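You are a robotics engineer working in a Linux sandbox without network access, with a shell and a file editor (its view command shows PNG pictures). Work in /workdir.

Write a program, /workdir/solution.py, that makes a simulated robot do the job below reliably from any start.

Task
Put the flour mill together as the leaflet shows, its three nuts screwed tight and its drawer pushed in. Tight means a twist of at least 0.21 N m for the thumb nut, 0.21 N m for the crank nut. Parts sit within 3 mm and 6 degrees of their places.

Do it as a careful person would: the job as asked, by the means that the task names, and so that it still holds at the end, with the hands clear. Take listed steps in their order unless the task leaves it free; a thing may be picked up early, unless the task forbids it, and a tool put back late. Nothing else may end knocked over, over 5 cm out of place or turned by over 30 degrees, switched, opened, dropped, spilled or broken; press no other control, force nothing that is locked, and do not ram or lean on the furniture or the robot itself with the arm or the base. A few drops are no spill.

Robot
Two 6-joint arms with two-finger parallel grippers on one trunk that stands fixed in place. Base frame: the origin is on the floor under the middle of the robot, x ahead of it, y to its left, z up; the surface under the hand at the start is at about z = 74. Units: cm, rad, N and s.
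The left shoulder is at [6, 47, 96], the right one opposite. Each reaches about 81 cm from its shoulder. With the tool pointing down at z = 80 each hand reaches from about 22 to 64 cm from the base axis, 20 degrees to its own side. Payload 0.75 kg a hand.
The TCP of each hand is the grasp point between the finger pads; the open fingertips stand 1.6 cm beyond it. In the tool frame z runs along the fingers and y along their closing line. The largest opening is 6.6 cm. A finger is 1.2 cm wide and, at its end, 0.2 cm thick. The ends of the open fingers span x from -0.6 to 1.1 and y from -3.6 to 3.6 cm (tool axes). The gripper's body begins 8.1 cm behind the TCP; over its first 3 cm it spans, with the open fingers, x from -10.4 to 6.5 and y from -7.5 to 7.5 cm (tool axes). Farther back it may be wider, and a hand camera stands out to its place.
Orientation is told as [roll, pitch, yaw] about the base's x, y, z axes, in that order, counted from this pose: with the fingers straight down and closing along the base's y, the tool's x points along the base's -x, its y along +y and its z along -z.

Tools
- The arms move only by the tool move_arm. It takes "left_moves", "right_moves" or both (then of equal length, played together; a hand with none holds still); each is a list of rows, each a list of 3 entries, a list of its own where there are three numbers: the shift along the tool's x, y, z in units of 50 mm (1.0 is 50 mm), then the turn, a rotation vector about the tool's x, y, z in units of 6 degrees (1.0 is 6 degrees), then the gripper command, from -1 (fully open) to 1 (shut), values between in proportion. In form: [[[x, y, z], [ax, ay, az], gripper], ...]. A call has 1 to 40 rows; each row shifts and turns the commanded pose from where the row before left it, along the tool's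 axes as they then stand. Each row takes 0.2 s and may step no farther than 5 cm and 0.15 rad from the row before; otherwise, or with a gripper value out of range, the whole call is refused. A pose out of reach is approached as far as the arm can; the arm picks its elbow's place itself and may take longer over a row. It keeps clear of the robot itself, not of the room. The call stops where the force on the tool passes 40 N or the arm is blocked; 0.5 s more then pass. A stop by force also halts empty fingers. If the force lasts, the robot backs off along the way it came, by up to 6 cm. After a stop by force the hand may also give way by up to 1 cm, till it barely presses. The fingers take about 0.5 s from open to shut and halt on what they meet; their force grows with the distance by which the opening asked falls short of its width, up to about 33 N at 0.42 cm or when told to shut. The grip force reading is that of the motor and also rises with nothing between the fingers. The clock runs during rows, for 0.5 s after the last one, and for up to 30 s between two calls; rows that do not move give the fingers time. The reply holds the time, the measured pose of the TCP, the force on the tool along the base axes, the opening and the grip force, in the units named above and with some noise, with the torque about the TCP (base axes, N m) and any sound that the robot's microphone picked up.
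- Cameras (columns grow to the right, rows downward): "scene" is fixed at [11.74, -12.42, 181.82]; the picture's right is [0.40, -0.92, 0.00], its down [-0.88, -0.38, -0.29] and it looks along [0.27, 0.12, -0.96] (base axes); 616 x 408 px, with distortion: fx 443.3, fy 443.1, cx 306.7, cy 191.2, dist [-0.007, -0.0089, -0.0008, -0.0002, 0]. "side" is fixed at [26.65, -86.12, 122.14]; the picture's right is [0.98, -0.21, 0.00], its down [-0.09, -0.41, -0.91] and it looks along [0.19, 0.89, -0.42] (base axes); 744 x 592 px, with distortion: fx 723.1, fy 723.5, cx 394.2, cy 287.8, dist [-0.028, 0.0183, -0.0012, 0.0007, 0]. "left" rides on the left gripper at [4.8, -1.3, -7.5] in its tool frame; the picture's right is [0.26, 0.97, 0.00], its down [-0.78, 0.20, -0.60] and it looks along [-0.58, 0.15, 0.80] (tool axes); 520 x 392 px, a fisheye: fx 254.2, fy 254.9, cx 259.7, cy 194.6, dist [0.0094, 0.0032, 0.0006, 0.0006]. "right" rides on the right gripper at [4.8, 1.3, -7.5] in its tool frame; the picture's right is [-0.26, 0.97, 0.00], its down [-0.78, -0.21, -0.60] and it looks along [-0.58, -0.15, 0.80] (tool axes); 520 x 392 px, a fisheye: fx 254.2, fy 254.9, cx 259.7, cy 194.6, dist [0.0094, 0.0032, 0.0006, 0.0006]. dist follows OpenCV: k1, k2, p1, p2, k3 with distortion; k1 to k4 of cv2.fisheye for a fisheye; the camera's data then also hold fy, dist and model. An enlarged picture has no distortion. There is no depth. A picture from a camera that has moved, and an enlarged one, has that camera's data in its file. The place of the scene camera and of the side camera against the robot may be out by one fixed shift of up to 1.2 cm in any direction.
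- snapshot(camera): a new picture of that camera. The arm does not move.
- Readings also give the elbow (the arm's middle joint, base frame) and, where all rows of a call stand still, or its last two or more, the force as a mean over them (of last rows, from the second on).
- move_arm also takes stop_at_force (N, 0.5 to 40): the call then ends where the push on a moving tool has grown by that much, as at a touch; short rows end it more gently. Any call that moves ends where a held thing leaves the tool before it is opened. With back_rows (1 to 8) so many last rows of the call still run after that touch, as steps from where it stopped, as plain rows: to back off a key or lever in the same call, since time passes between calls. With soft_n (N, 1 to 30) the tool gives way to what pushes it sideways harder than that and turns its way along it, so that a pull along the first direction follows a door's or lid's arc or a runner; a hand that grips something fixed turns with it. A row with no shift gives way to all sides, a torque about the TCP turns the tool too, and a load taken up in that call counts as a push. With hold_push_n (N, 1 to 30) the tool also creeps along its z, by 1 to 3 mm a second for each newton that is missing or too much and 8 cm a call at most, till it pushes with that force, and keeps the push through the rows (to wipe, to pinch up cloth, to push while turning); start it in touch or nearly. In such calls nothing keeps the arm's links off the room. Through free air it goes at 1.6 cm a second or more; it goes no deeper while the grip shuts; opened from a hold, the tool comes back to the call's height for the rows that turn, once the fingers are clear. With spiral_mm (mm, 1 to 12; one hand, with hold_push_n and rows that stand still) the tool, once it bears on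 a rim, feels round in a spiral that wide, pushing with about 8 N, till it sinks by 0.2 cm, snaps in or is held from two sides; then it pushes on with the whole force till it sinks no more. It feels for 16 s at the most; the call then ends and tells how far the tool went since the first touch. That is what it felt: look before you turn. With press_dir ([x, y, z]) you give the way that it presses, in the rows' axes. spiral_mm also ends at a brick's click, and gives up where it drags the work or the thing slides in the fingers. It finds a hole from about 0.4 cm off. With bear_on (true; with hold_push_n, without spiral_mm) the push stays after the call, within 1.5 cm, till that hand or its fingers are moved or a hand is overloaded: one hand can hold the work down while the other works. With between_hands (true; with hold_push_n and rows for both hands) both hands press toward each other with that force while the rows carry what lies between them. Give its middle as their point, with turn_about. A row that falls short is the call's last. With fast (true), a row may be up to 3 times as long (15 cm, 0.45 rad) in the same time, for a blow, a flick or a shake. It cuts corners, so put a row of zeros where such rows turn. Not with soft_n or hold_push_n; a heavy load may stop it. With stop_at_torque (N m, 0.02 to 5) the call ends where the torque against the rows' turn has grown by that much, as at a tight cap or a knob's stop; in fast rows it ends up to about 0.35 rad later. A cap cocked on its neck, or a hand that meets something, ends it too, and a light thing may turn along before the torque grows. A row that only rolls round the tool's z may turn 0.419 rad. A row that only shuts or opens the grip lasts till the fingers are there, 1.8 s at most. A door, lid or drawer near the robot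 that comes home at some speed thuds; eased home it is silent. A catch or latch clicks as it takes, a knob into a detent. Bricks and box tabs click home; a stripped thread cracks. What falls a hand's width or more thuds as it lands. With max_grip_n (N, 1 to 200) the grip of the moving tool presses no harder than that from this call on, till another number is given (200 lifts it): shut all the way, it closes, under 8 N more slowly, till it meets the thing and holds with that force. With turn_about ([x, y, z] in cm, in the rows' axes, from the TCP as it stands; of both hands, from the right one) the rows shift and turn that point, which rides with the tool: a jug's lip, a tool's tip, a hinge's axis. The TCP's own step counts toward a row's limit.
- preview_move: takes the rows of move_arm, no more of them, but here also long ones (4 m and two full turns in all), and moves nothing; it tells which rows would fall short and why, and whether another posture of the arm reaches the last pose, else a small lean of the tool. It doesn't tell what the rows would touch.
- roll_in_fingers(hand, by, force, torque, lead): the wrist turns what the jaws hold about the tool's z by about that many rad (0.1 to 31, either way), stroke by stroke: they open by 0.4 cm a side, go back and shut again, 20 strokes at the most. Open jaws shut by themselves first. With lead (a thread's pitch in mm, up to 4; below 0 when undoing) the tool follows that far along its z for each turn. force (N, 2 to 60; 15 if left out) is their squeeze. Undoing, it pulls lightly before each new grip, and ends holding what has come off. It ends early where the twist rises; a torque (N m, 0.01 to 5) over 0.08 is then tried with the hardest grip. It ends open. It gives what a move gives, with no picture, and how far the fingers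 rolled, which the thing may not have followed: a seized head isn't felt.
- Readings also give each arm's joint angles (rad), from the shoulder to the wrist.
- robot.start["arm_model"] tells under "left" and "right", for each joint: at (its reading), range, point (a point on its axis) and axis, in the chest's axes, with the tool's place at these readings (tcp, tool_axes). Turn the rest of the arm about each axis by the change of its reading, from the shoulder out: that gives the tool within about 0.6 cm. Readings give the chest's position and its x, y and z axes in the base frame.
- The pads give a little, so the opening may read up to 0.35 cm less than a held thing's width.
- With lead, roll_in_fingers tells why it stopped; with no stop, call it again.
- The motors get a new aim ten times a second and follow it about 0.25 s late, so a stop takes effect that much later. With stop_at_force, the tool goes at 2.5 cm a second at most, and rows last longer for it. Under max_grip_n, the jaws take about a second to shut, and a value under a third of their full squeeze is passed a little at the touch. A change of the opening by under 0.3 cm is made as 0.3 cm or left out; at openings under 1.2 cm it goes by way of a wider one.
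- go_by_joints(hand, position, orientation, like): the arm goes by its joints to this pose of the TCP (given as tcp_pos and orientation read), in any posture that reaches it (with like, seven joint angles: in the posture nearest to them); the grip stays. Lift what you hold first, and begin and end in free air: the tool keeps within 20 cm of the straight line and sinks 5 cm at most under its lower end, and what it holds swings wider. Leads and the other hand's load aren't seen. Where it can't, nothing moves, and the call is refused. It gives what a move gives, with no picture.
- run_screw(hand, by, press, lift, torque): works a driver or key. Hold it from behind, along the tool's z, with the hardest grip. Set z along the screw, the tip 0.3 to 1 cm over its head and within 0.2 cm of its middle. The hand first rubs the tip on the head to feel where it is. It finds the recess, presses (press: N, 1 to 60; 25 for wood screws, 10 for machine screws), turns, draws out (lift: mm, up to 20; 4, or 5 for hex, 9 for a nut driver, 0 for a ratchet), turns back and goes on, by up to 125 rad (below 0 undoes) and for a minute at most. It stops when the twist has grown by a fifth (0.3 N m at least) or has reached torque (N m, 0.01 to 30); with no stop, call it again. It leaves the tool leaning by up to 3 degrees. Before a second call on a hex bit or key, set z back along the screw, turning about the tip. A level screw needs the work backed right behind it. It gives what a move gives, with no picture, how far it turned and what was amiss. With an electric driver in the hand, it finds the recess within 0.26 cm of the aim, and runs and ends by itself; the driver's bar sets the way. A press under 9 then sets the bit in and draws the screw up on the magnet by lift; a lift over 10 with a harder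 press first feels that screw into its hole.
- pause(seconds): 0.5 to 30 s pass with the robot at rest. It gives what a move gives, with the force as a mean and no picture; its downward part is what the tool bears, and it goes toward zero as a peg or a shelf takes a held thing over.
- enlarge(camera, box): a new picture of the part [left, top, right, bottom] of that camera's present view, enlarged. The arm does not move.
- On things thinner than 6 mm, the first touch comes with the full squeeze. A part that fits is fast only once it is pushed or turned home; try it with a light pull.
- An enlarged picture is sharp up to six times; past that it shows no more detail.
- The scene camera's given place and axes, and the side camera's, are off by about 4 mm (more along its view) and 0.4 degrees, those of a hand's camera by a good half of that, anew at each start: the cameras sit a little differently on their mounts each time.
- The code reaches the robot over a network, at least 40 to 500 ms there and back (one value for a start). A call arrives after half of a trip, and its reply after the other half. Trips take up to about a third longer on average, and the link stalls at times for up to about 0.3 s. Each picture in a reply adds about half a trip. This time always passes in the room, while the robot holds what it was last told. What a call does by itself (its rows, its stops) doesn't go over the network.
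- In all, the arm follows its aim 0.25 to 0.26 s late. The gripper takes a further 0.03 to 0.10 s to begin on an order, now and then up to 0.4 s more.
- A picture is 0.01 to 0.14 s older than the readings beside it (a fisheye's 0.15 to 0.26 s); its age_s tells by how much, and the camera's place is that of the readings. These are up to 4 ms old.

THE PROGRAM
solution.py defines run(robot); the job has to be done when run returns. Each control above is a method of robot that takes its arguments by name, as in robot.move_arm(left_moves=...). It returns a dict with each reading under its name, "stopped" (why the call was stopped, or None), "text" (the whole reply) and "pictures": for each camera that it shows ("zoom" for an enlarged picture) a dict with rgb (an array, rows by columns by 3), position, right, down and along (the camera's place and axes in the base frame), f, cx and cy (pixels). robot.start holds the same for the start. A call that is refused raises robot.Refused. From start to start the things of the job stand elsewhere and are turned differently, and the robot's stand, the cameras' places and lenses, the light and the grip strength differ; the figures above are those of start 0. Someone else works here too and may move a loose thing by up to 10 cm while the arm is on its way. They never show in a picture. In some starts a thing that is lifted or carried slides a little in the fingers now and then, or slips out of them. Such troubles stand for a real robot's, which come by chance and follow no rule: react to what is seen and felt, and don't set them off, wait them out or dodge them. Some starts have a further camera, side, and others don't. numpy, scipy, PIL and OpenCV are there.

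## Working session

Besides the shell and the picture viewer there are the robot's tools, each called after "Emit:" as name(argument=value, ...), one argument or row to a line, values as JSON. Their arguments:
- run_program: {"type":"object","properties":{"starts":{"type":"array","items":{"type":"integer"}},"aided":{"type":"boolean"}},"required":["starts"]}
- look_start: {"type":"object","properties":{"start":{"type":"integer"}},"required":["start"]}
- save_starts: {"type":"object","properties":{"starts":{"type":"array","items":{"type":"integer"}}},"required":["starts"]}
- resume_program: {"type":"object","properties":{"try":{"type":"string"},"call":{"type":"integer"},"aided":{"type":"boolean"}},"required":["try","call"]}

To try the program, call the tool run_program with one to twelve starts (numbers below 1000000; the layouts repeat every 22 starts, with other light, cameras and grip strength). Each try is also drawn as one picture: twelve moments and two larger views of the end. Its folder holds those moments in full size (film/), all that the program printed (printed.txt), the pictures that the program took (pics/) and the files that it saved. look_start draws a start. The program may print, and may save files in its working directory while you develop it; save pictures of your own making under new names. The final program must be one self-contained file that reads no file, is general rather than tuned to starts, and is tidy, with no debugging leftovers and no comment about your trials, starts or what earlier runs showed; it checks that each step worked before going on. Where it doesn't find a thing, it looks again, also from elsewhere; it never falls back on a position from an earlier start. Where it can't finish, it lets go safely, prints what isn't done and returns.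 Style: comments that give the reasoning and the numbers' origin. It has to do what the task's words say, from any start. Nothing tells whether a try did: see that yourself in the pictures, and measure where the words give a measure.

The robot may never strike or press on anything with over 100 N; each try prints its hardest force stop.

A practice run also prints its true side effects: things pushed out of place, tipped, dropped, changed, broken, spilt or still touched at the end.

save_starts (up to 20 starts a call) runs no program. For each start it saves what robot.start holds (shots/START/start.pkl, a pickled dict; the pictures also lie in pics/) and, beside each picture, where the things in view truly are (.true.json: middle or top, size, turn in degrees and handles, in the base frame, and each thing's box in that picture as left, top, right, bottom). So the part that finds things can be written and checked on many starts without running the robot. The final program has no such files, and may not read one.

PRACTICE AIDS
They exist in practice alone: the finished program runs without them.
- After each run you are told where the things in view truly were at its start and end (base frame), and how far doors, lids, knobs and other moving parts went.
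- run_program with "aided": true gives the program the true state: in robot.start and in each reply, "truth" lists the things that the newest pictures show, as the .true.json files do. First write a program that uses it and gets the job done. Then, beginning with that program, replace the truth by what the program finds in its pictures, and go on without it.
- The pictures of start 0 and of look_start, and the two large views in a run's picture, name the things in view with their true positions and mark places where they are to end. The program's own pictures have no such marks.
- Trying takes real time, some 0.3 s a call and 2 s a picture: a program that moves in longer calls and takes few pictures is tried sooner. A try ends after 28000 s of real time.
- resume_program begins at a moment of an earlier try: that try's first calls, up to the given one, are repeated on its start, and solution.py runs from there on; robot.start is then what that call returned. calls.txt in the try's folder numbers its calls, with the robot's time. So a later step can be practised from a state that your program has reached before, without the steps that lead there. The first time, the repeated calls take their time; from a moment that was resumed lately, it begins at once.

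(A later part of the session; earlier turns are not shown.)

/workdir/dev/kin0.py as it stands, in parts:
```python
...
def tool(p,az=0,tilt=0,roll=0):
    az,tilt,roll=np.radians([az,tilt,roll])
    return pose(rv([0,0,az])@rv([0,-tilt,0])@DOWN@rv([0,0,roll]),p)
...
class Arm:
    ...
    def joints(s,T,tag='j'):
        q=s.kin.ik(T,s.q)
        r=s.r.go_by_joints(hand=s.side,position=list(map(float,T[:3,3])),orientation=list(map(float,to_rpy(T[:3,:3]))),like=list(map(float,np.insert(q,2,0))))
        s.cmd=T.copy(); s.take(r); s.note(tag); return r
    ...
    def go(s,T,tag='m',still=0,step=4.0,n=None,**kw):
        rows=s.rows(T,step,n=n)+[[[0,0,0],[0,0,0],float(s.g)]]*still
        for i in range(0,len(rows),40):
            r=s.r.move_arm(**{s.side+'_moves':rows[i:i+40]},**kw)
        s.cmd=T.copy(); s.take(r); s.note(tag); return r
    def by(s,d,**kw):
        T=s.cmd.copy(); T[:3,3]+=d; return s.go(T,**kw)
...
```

View /tmp/a.png

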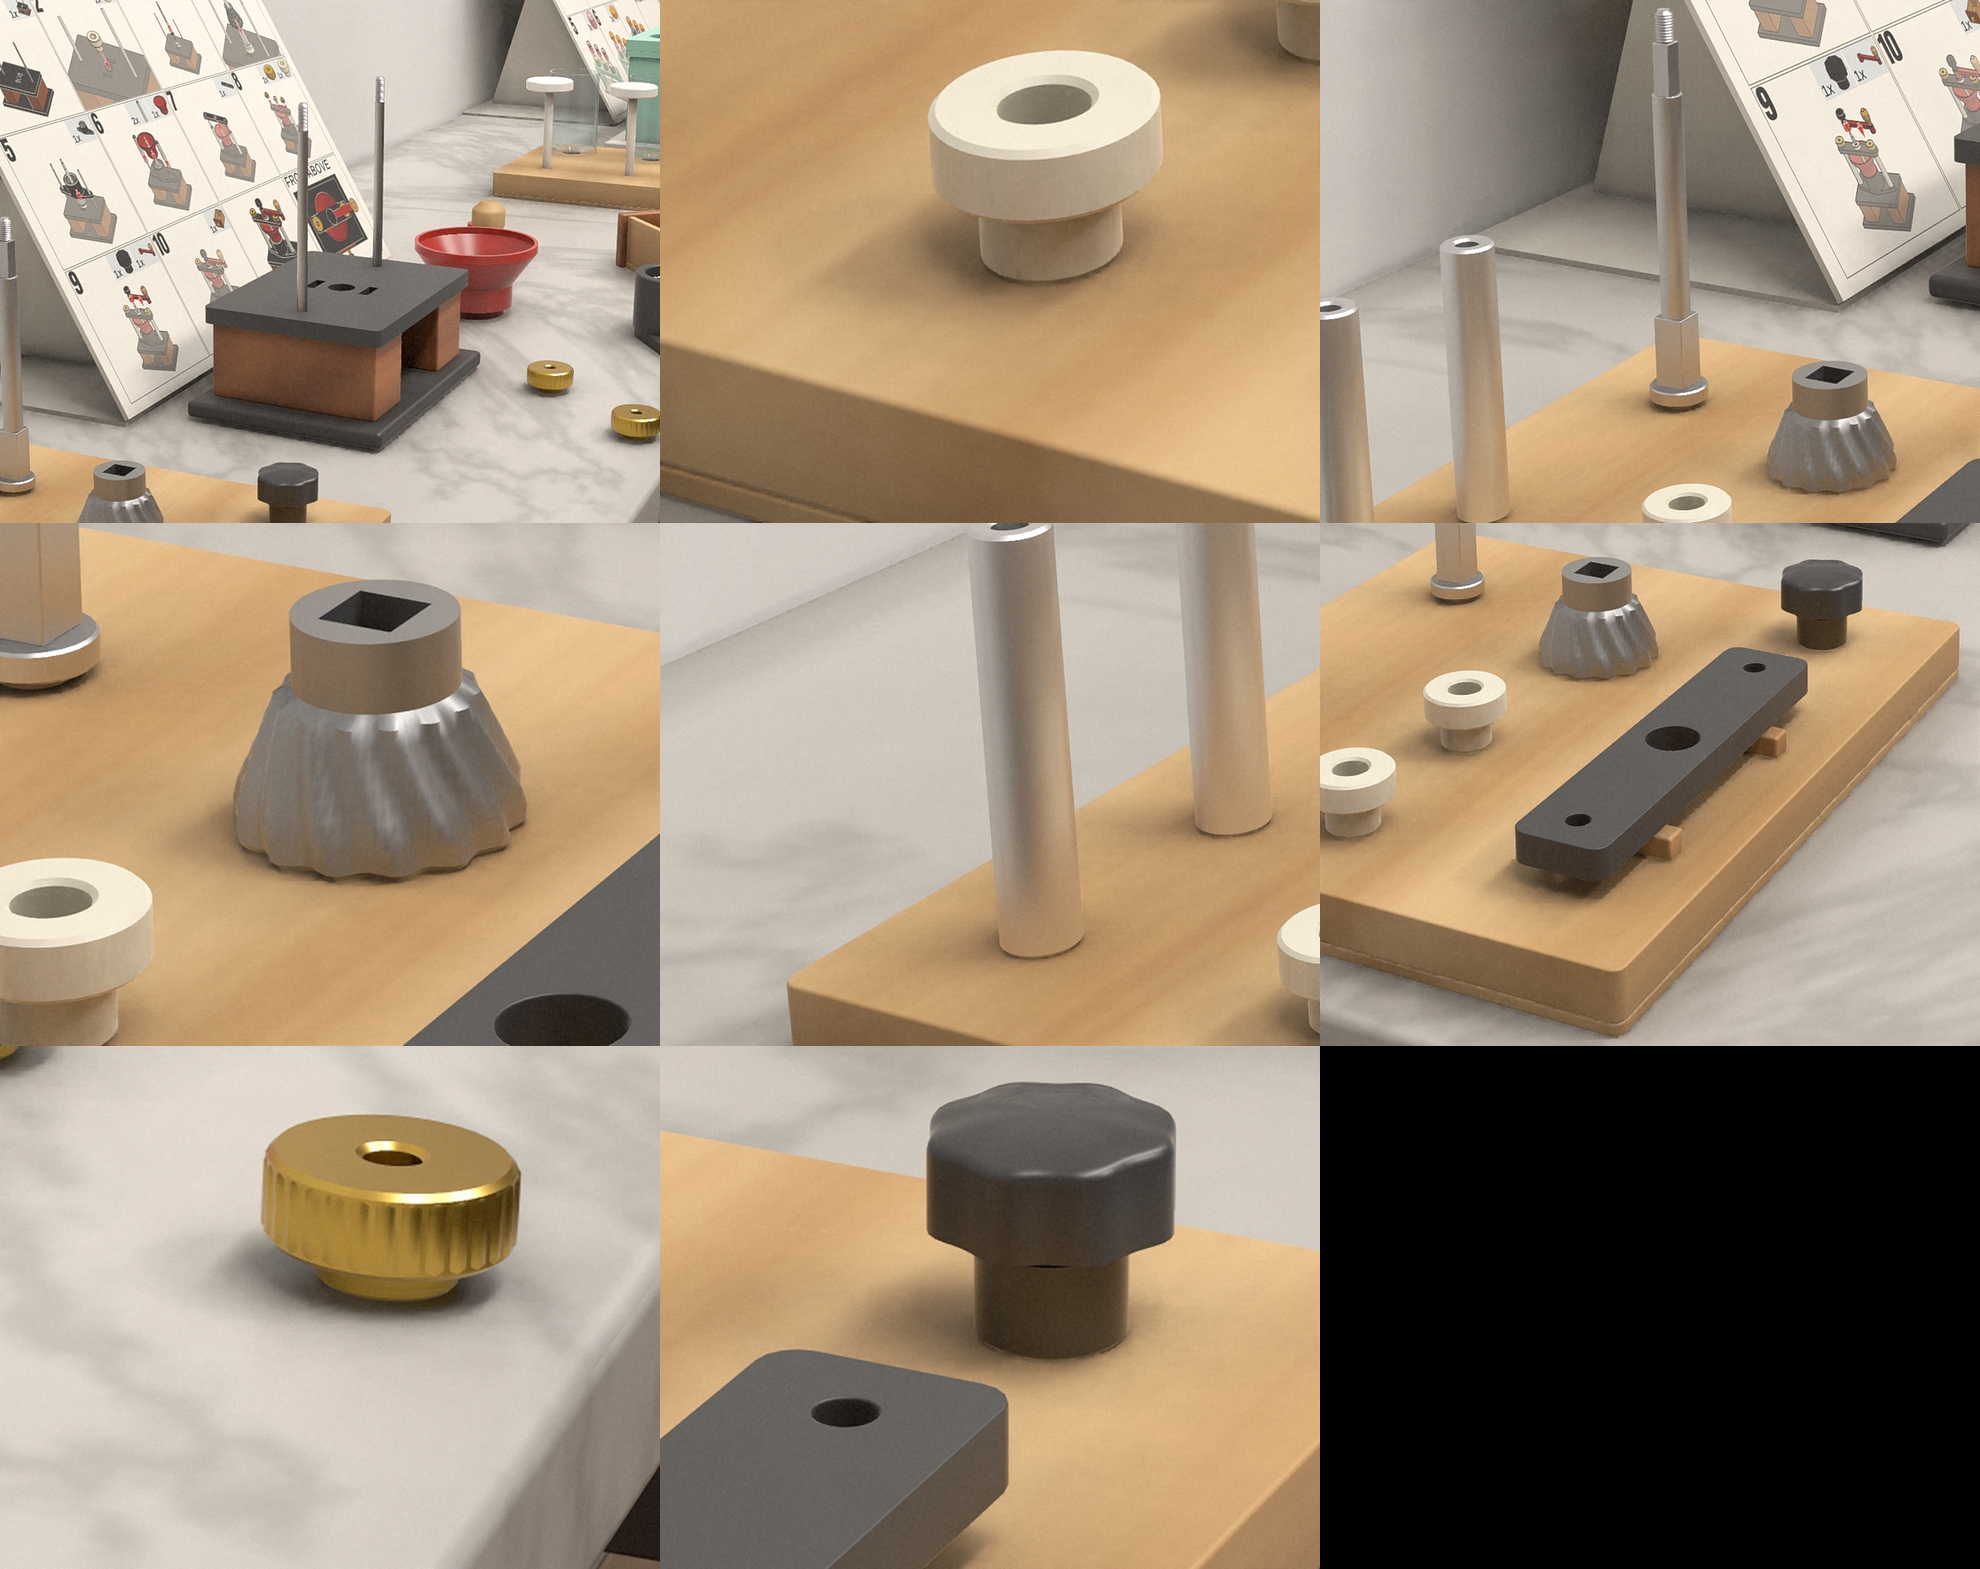

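View /tmp/b.png

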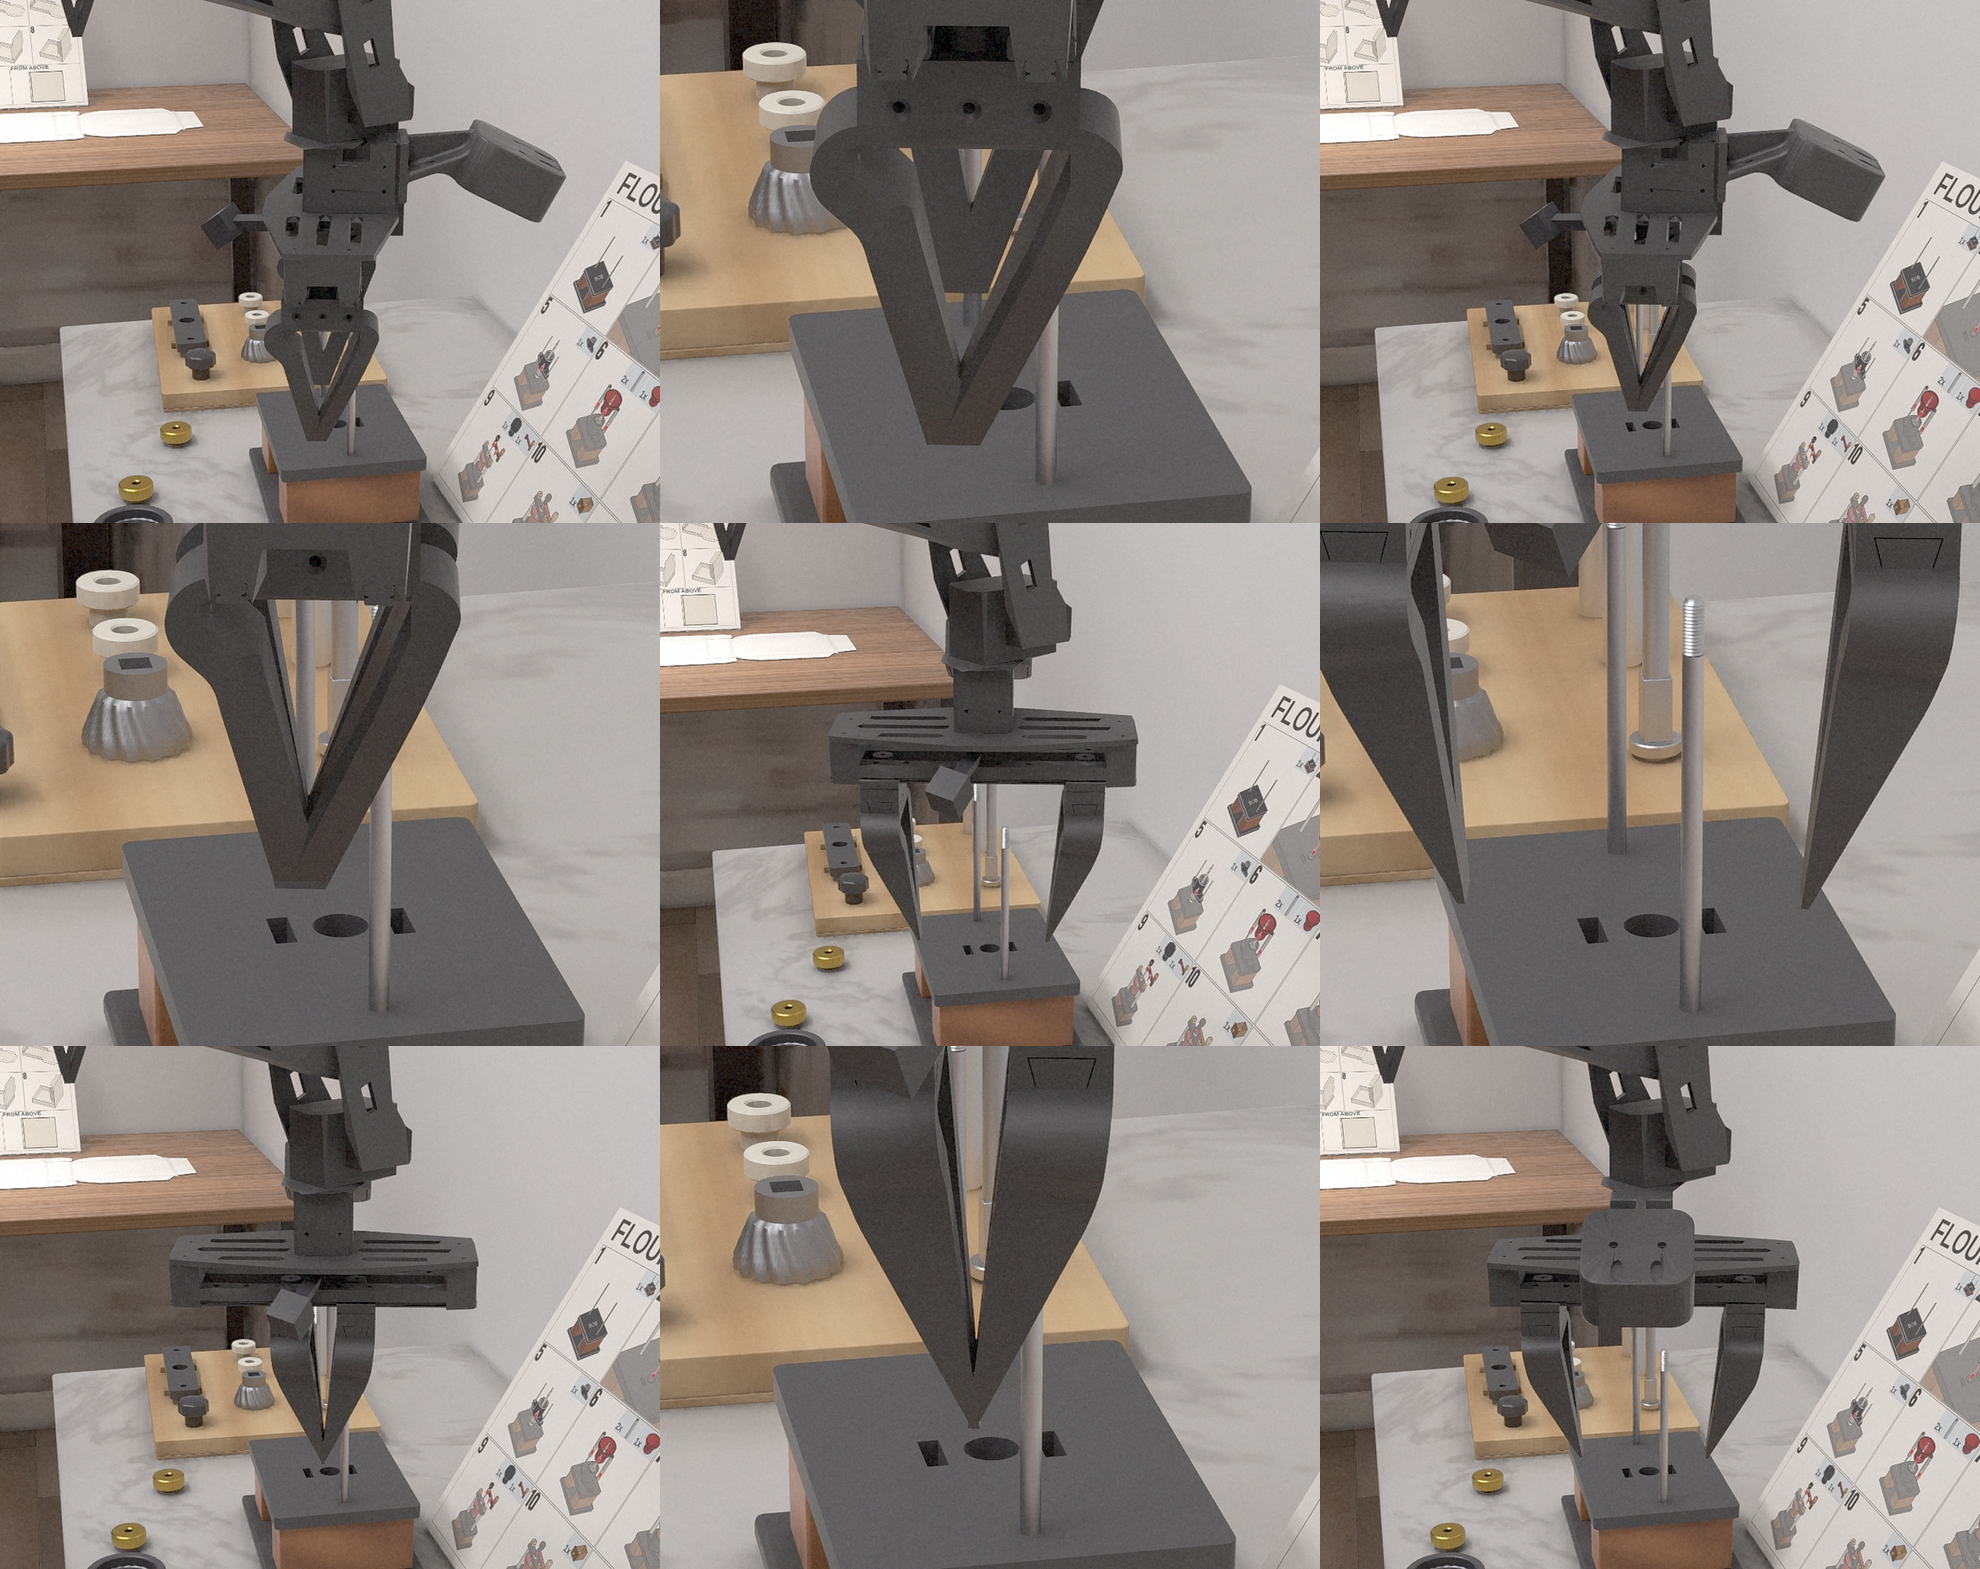

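```bash
cd /workdir; cat > solution.py <<'EOF'
import sys; sys.path.insert(0,'/workdir/dev')
from kin0 import *
def run(robot):
    log=[]; R=Arm(robot,'right',log); L=Arm(robot,'left',log); out={}
    def base(): 
        return [(t['centre'],t['yaw'],t['tilt']) for t in robot.snapshot(camera='scene')['truth'] if 'base' in t['name']]
    L.joints(tool([30,45,108],az=0))
    R.g=1
    R.go(tool([44,-22,104],az=75,tilt=35))
    R.go(tool([46,-22,80.5],az=75,tilt=35),still=2); print(R.T[:3,3],R.F,base())
    for i in range(14):
        r=R.by([0,1,0],still=2); print(R.T[:3,3],R.F,r['stopped'],base())
    R.by([0,-4,3]); R.by([0,-4,15])
EOF
```

```text
(no output)
```

Emit:
run_program(
  starts=[21],
  aided=true,
)

```text
start 21: the program ran to its end; ended at 27 s after 34 calls; force stops 0; side effects: none; picture: runs/008_start21/film.png
truly, at the start (base frame, cm): flour mill base middle [46.0, -8.9, 83.5], turned -90.0 degrees; flour drawer middle [33.5, -41.8, 76.2], turned 158.0 degrees; bushing middle [43.8, 37.5, 76.9], turned -85.0 degrees; bushing middle [44.4, 31.5, 76.9], turned -85.0 degrees; spindle middle [52.3, 22.2, 82.1], turned -85.0 degrees; cone burr middle [44.6, 24.0, 77.6], turned -85.0 degrees; burr housing middle [34.5, -26.3, 76.3], turned 34.0 degrees; hopper middle [31.5, -8.8, 76.6], turned -94.0 degrees; spacer middle [51.3, 38.2, 80.4], turned -85.0 degrees; spacer middle [51.8, 32.2, 80.4], turned -85.0 degrees; bridge bar middle [36.9, 30.8, 77.2], turned -85.0 degrees; crank middle [46.9, -46.3, 76.9], turned 116.0 degrees; thumb nut middle [36.1, 5.3, 74.7], turned -174.0 degrees; thumb nut middle [54.8, 3.7, 74.7], turned -175.0 degrees; crank nut middle [38.5, 18.9, 77.3], turned 95.0 degrees; mill parts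 board middle [44.6, 28.5, 76.0], turned -85.0 degrees
truly, at the end (base frame, cm): flour mill base middle [46.8, -4.3, 83.5], turned -80.0 degrees; flour drawer middle [33.5, -41.8, 76.2], turned 158.0 degrees; bushing middle [43.8, 37.5, 76.9], turned -85.0 degrees; bushing middle [44.4, 31.5, 76.9], turned -85.0 degrees; spindle middle [52.3, 22.2, 82.1], turned -85.0 degrees; cone burr middle [44.6, 24.0, 77.6], turned -85.0 degrees; burr housing middle [34.5, -26.3, 76.3], turned 34.0 degrees; hopper middle [31.5, -8.8, 76.6], turned -94.0 degrees; spacer middle [51.3, 38.2, 80.4], turned -85.0 degrees; spacer middle [51.8, 32.2, 80.4], turned -85.0 degrees; bridge bar middle [36.9, 30.8, 77.2], turned -85.0 degrees; crank middle [46.9, -46.3, 76.9], turned 116.0 degrees; thumb nut middle [36.1, 5.3, 74.7], turned -174.0 degrees; thumb nut middle [54.8, 3.7, 74.7], turned -175.0 degrees; crank nut middle [38.5, 18.9, 77.3], turned 95.0 degrees; flour mill leaflet middle [65.2, -24.7, 87.3], turned -90.0 degrees
[ 45.96 -21.77  81.17] [0.53 0.49 2.37] [([46.0, -8.9, 83.5], -90.0, 0)]
[ 45.66 -21.1   80.8 ] [-4.63 -1.95  2.47] None [([46.0, -8.9, 83.5], -90.0, 0)]
[ 45.71 -20.    80.67] [-5.4  -2.35  2.49] None [([46.0, -8.9, 83.5], -90.0, 0)]
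[ 45.64 -19.01  80.63] [-4.85 -2.83  2.59] None [([46.0, -8.9, 83.5], -90.0, 0)]
[ 45.64 -17.89  80.61] [-5.1  -3.04  2.69] None [([46.0, -8.9, 83.5], -90.0, 0)]
[ 45.95 -17.64  80.52] [-7.56 -7.62  5.36] None [([46.0, -8.9, 83.5], -90.0, 0)]
[ 46.26 -17.57  80.38] [-12.46 -14.56   7.9 ] None [([46.0, -8.9, 83.5], -90.0, 0)]
[ 46.69 -17.42  80.32] [-13.17 -16.91   8.03] None [([46.1, -8.7, 83.5], -89.0, 0)]
[ 47.28 -16.97  80.27] [-10.75 -17.74   6.88] None [([46.4, -8.3, 83.5], -87.0, 0)]
[ 47.78 -16.44  80.25] [ -8.91 -18.31   5.44] None [([46.6, -7.9, 83.5], -85.0, 0)]
[ 48.15 -15.83  80.25] [ -8.04 -18.74   5.01] None [([46.8, -7.3, 83.5], -84.0, 0)]
[ 48.51 -15.05  80.26] [ -6.03 -19.06   5.1 ] None [([46.9, -6.6, 83.5], -82.0, 0)]
[ 48.83 -14.23  80.28] [ -6.23 -19.05   4.43] None [([47.0, -5.8, 83.5], -80.0, 0)]
[ 49.1  -13.53  80.27] [ -5.85 -19.57   4.56] None [([47.1, -5.2, 83.5], -79.0, 0)]
[ 49.19 -12.7   80.27] [ -4.03 -18.81   2.33] None [([47.1, -4.3, 83.5], -78.0, 0)]
```

```bash
cd /workdir; cat > solution.py <<'EOF'
import sys; sys.path.insert(0,'/workdir/dev')
from kin0 import *
def run(robot):
    log=[]; R=Arm(robot,'right',log); L=Arm(robot,'left',log); out={}
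    def base(): 
        return [(t['centre'],t['yaw'],t['tilt']) for t in robot.snapshot(camera='scene')['truth'] if 'base' in t['name']]
    L.joints(tool([30,45,108],az=0))
    R.g=1
    R.go(tool([42,-22,104],az=75,tilt=35))
    R.go(tool([43.5,-22,80.5],az=75,tilt=35),still=2); print(R.T[:3,3],R.F,base())
    for i in range(6):
        r=R.by([-0.3,3,0],still=2,step=0.7); print(R.T[:3,3],R.F,r['stopped'],base())
    R.by([2,-6,0]); R.by([0,-4,3]); R.by([0,-4,15])
EOF
```

```text
(no output)
```

Emit:
run_program(
  starts=[21],
  aided=true,
)

```text
start 21: the program ran to its end; ended at 23 s after 19 calls; force stops 0; side effects: none; picture: runs/009_start21/film.png
truly, at the start (base frame, cm): flour mill base middle [46.0, -8.9, 83.5], turned -90.0 degrees; flour drawer middle [33.5, -41.8, 76.2], turned 158.0 degrees; bushing middle [43.8, 37.5, 76.9], turned -85.0 degrees; bushing middle [44.4, 31.5, 76.9], turned -85.0 degrees; spindle middle [52.3, 22.2, 82.1], turned -85.0 degrees; cone burr middle [44.6, 24.0, 77.6], turned -85.0 degrees; burr housing middle [34.5, -26.3, 76.3], turned 34.0 degrees; hopper middle [31.5, -8.8, 76.6], turned -94.0 degrees; spacer middle [51.3, 38.2, 80.4], turned -85.0 degrees; spacer middle [51.8, 32.2, 80.4], turned -85.0 degrees; bridge bar middle [36.9, 30.8, 77.2], turned -85.0 degrees; crank middle [46.9, -46.3, 76.9], turned 116.0 degrees; thumb nut middle [36.1, 5.3, 74.7], turned -174.0 degrees; thumb nut middle [54.8, 3.7, 74.7], turned -175.0 degrees; crank nut middle [38.5, 18.9, 77.3], turned 95.0 degrees; mill parts board middle [44.6, 28.5, 76.0], turned -85.0 degrees
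truly, at the end (base frame, cm): flour mill base middle [47.7, 0.7, 83.5], turned -110.0 degrees; flour drawer middle [33.5, -41.8, 76.2], turned 158.0 degrees; bushing middle [43.8, 37.5, 76.9], turned -85.0 degrees; bushing middle [44.4, 31.5, 76.9], turned -85.0 degrees; spindle middle [52.3, 22.2, 82.1], turned -85.0 degrees; cone burr middle [44.6, 24.0, 77.6], turned -85.0 degrees; burr housing middle [34.5, -26.3, 76.3], turned 34.0 degrees; hopper middle [31.5, -8.8, 76.6], turned -94.0 degrees; spacer middle [51.3, 38.2, 80.4], turned -85.0 degrees; spacer middle [51.8, 32.2, 80.4], turned -85.0 degrees; bridge bar middle [36.9, 30.8, 77.2], turned -85.0 degrees; crank middle [46.9, -46.3, 76.9], turned 116.0 degrees; thumb nut middle [36.1, 5.3, 74.7], turned -174.0 degrees; thumb nut middle [57.0, 4.4, 74.7], turned 138.0 degrees; crank nut middle [38.5, 18.9, 77.3], turned 95.0 degrees; flour mill leaflet middle [65.2, -24.7, 87.3], turned -90.0 degrees
[ 43.55 -21.68  81.26] [1.   0.72 2.34] [([46.0, -8.9, 83.5], -90.0, 0)]
[ 42.97 -18.99  80.75] [-4.64 -2.38  2.3 ] None [([46.0, -8.9, 83.5], -90.0, 0)]
[ 43.21 -17.68  80.48] [-12.63 -15.75   9.4 ] None [([46.0, -8.9, 83.5], -90.0, 0)]
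[ 44.34 -16.19  80.26] [ -9.38 -20.86   8.94] None [([46.7, -7.5, 83.5], -89.0, 0)]
[ 44.6  -13.42  80.22] [ -6.62 -20.13   6.21] None [([47.3, -4.9, 83.5], -92.0, 0)]
[43.93 -9.98 79.88] [ -5.62 -18.05   2.17] None [([47.5, -2.0, 83.5], -100.0, 0)]
[42.97 -6.4  79.86] [-10.25 -18.7    3.09] None [([47.7, 0.7, 83.5], -110.0, 0)]
```

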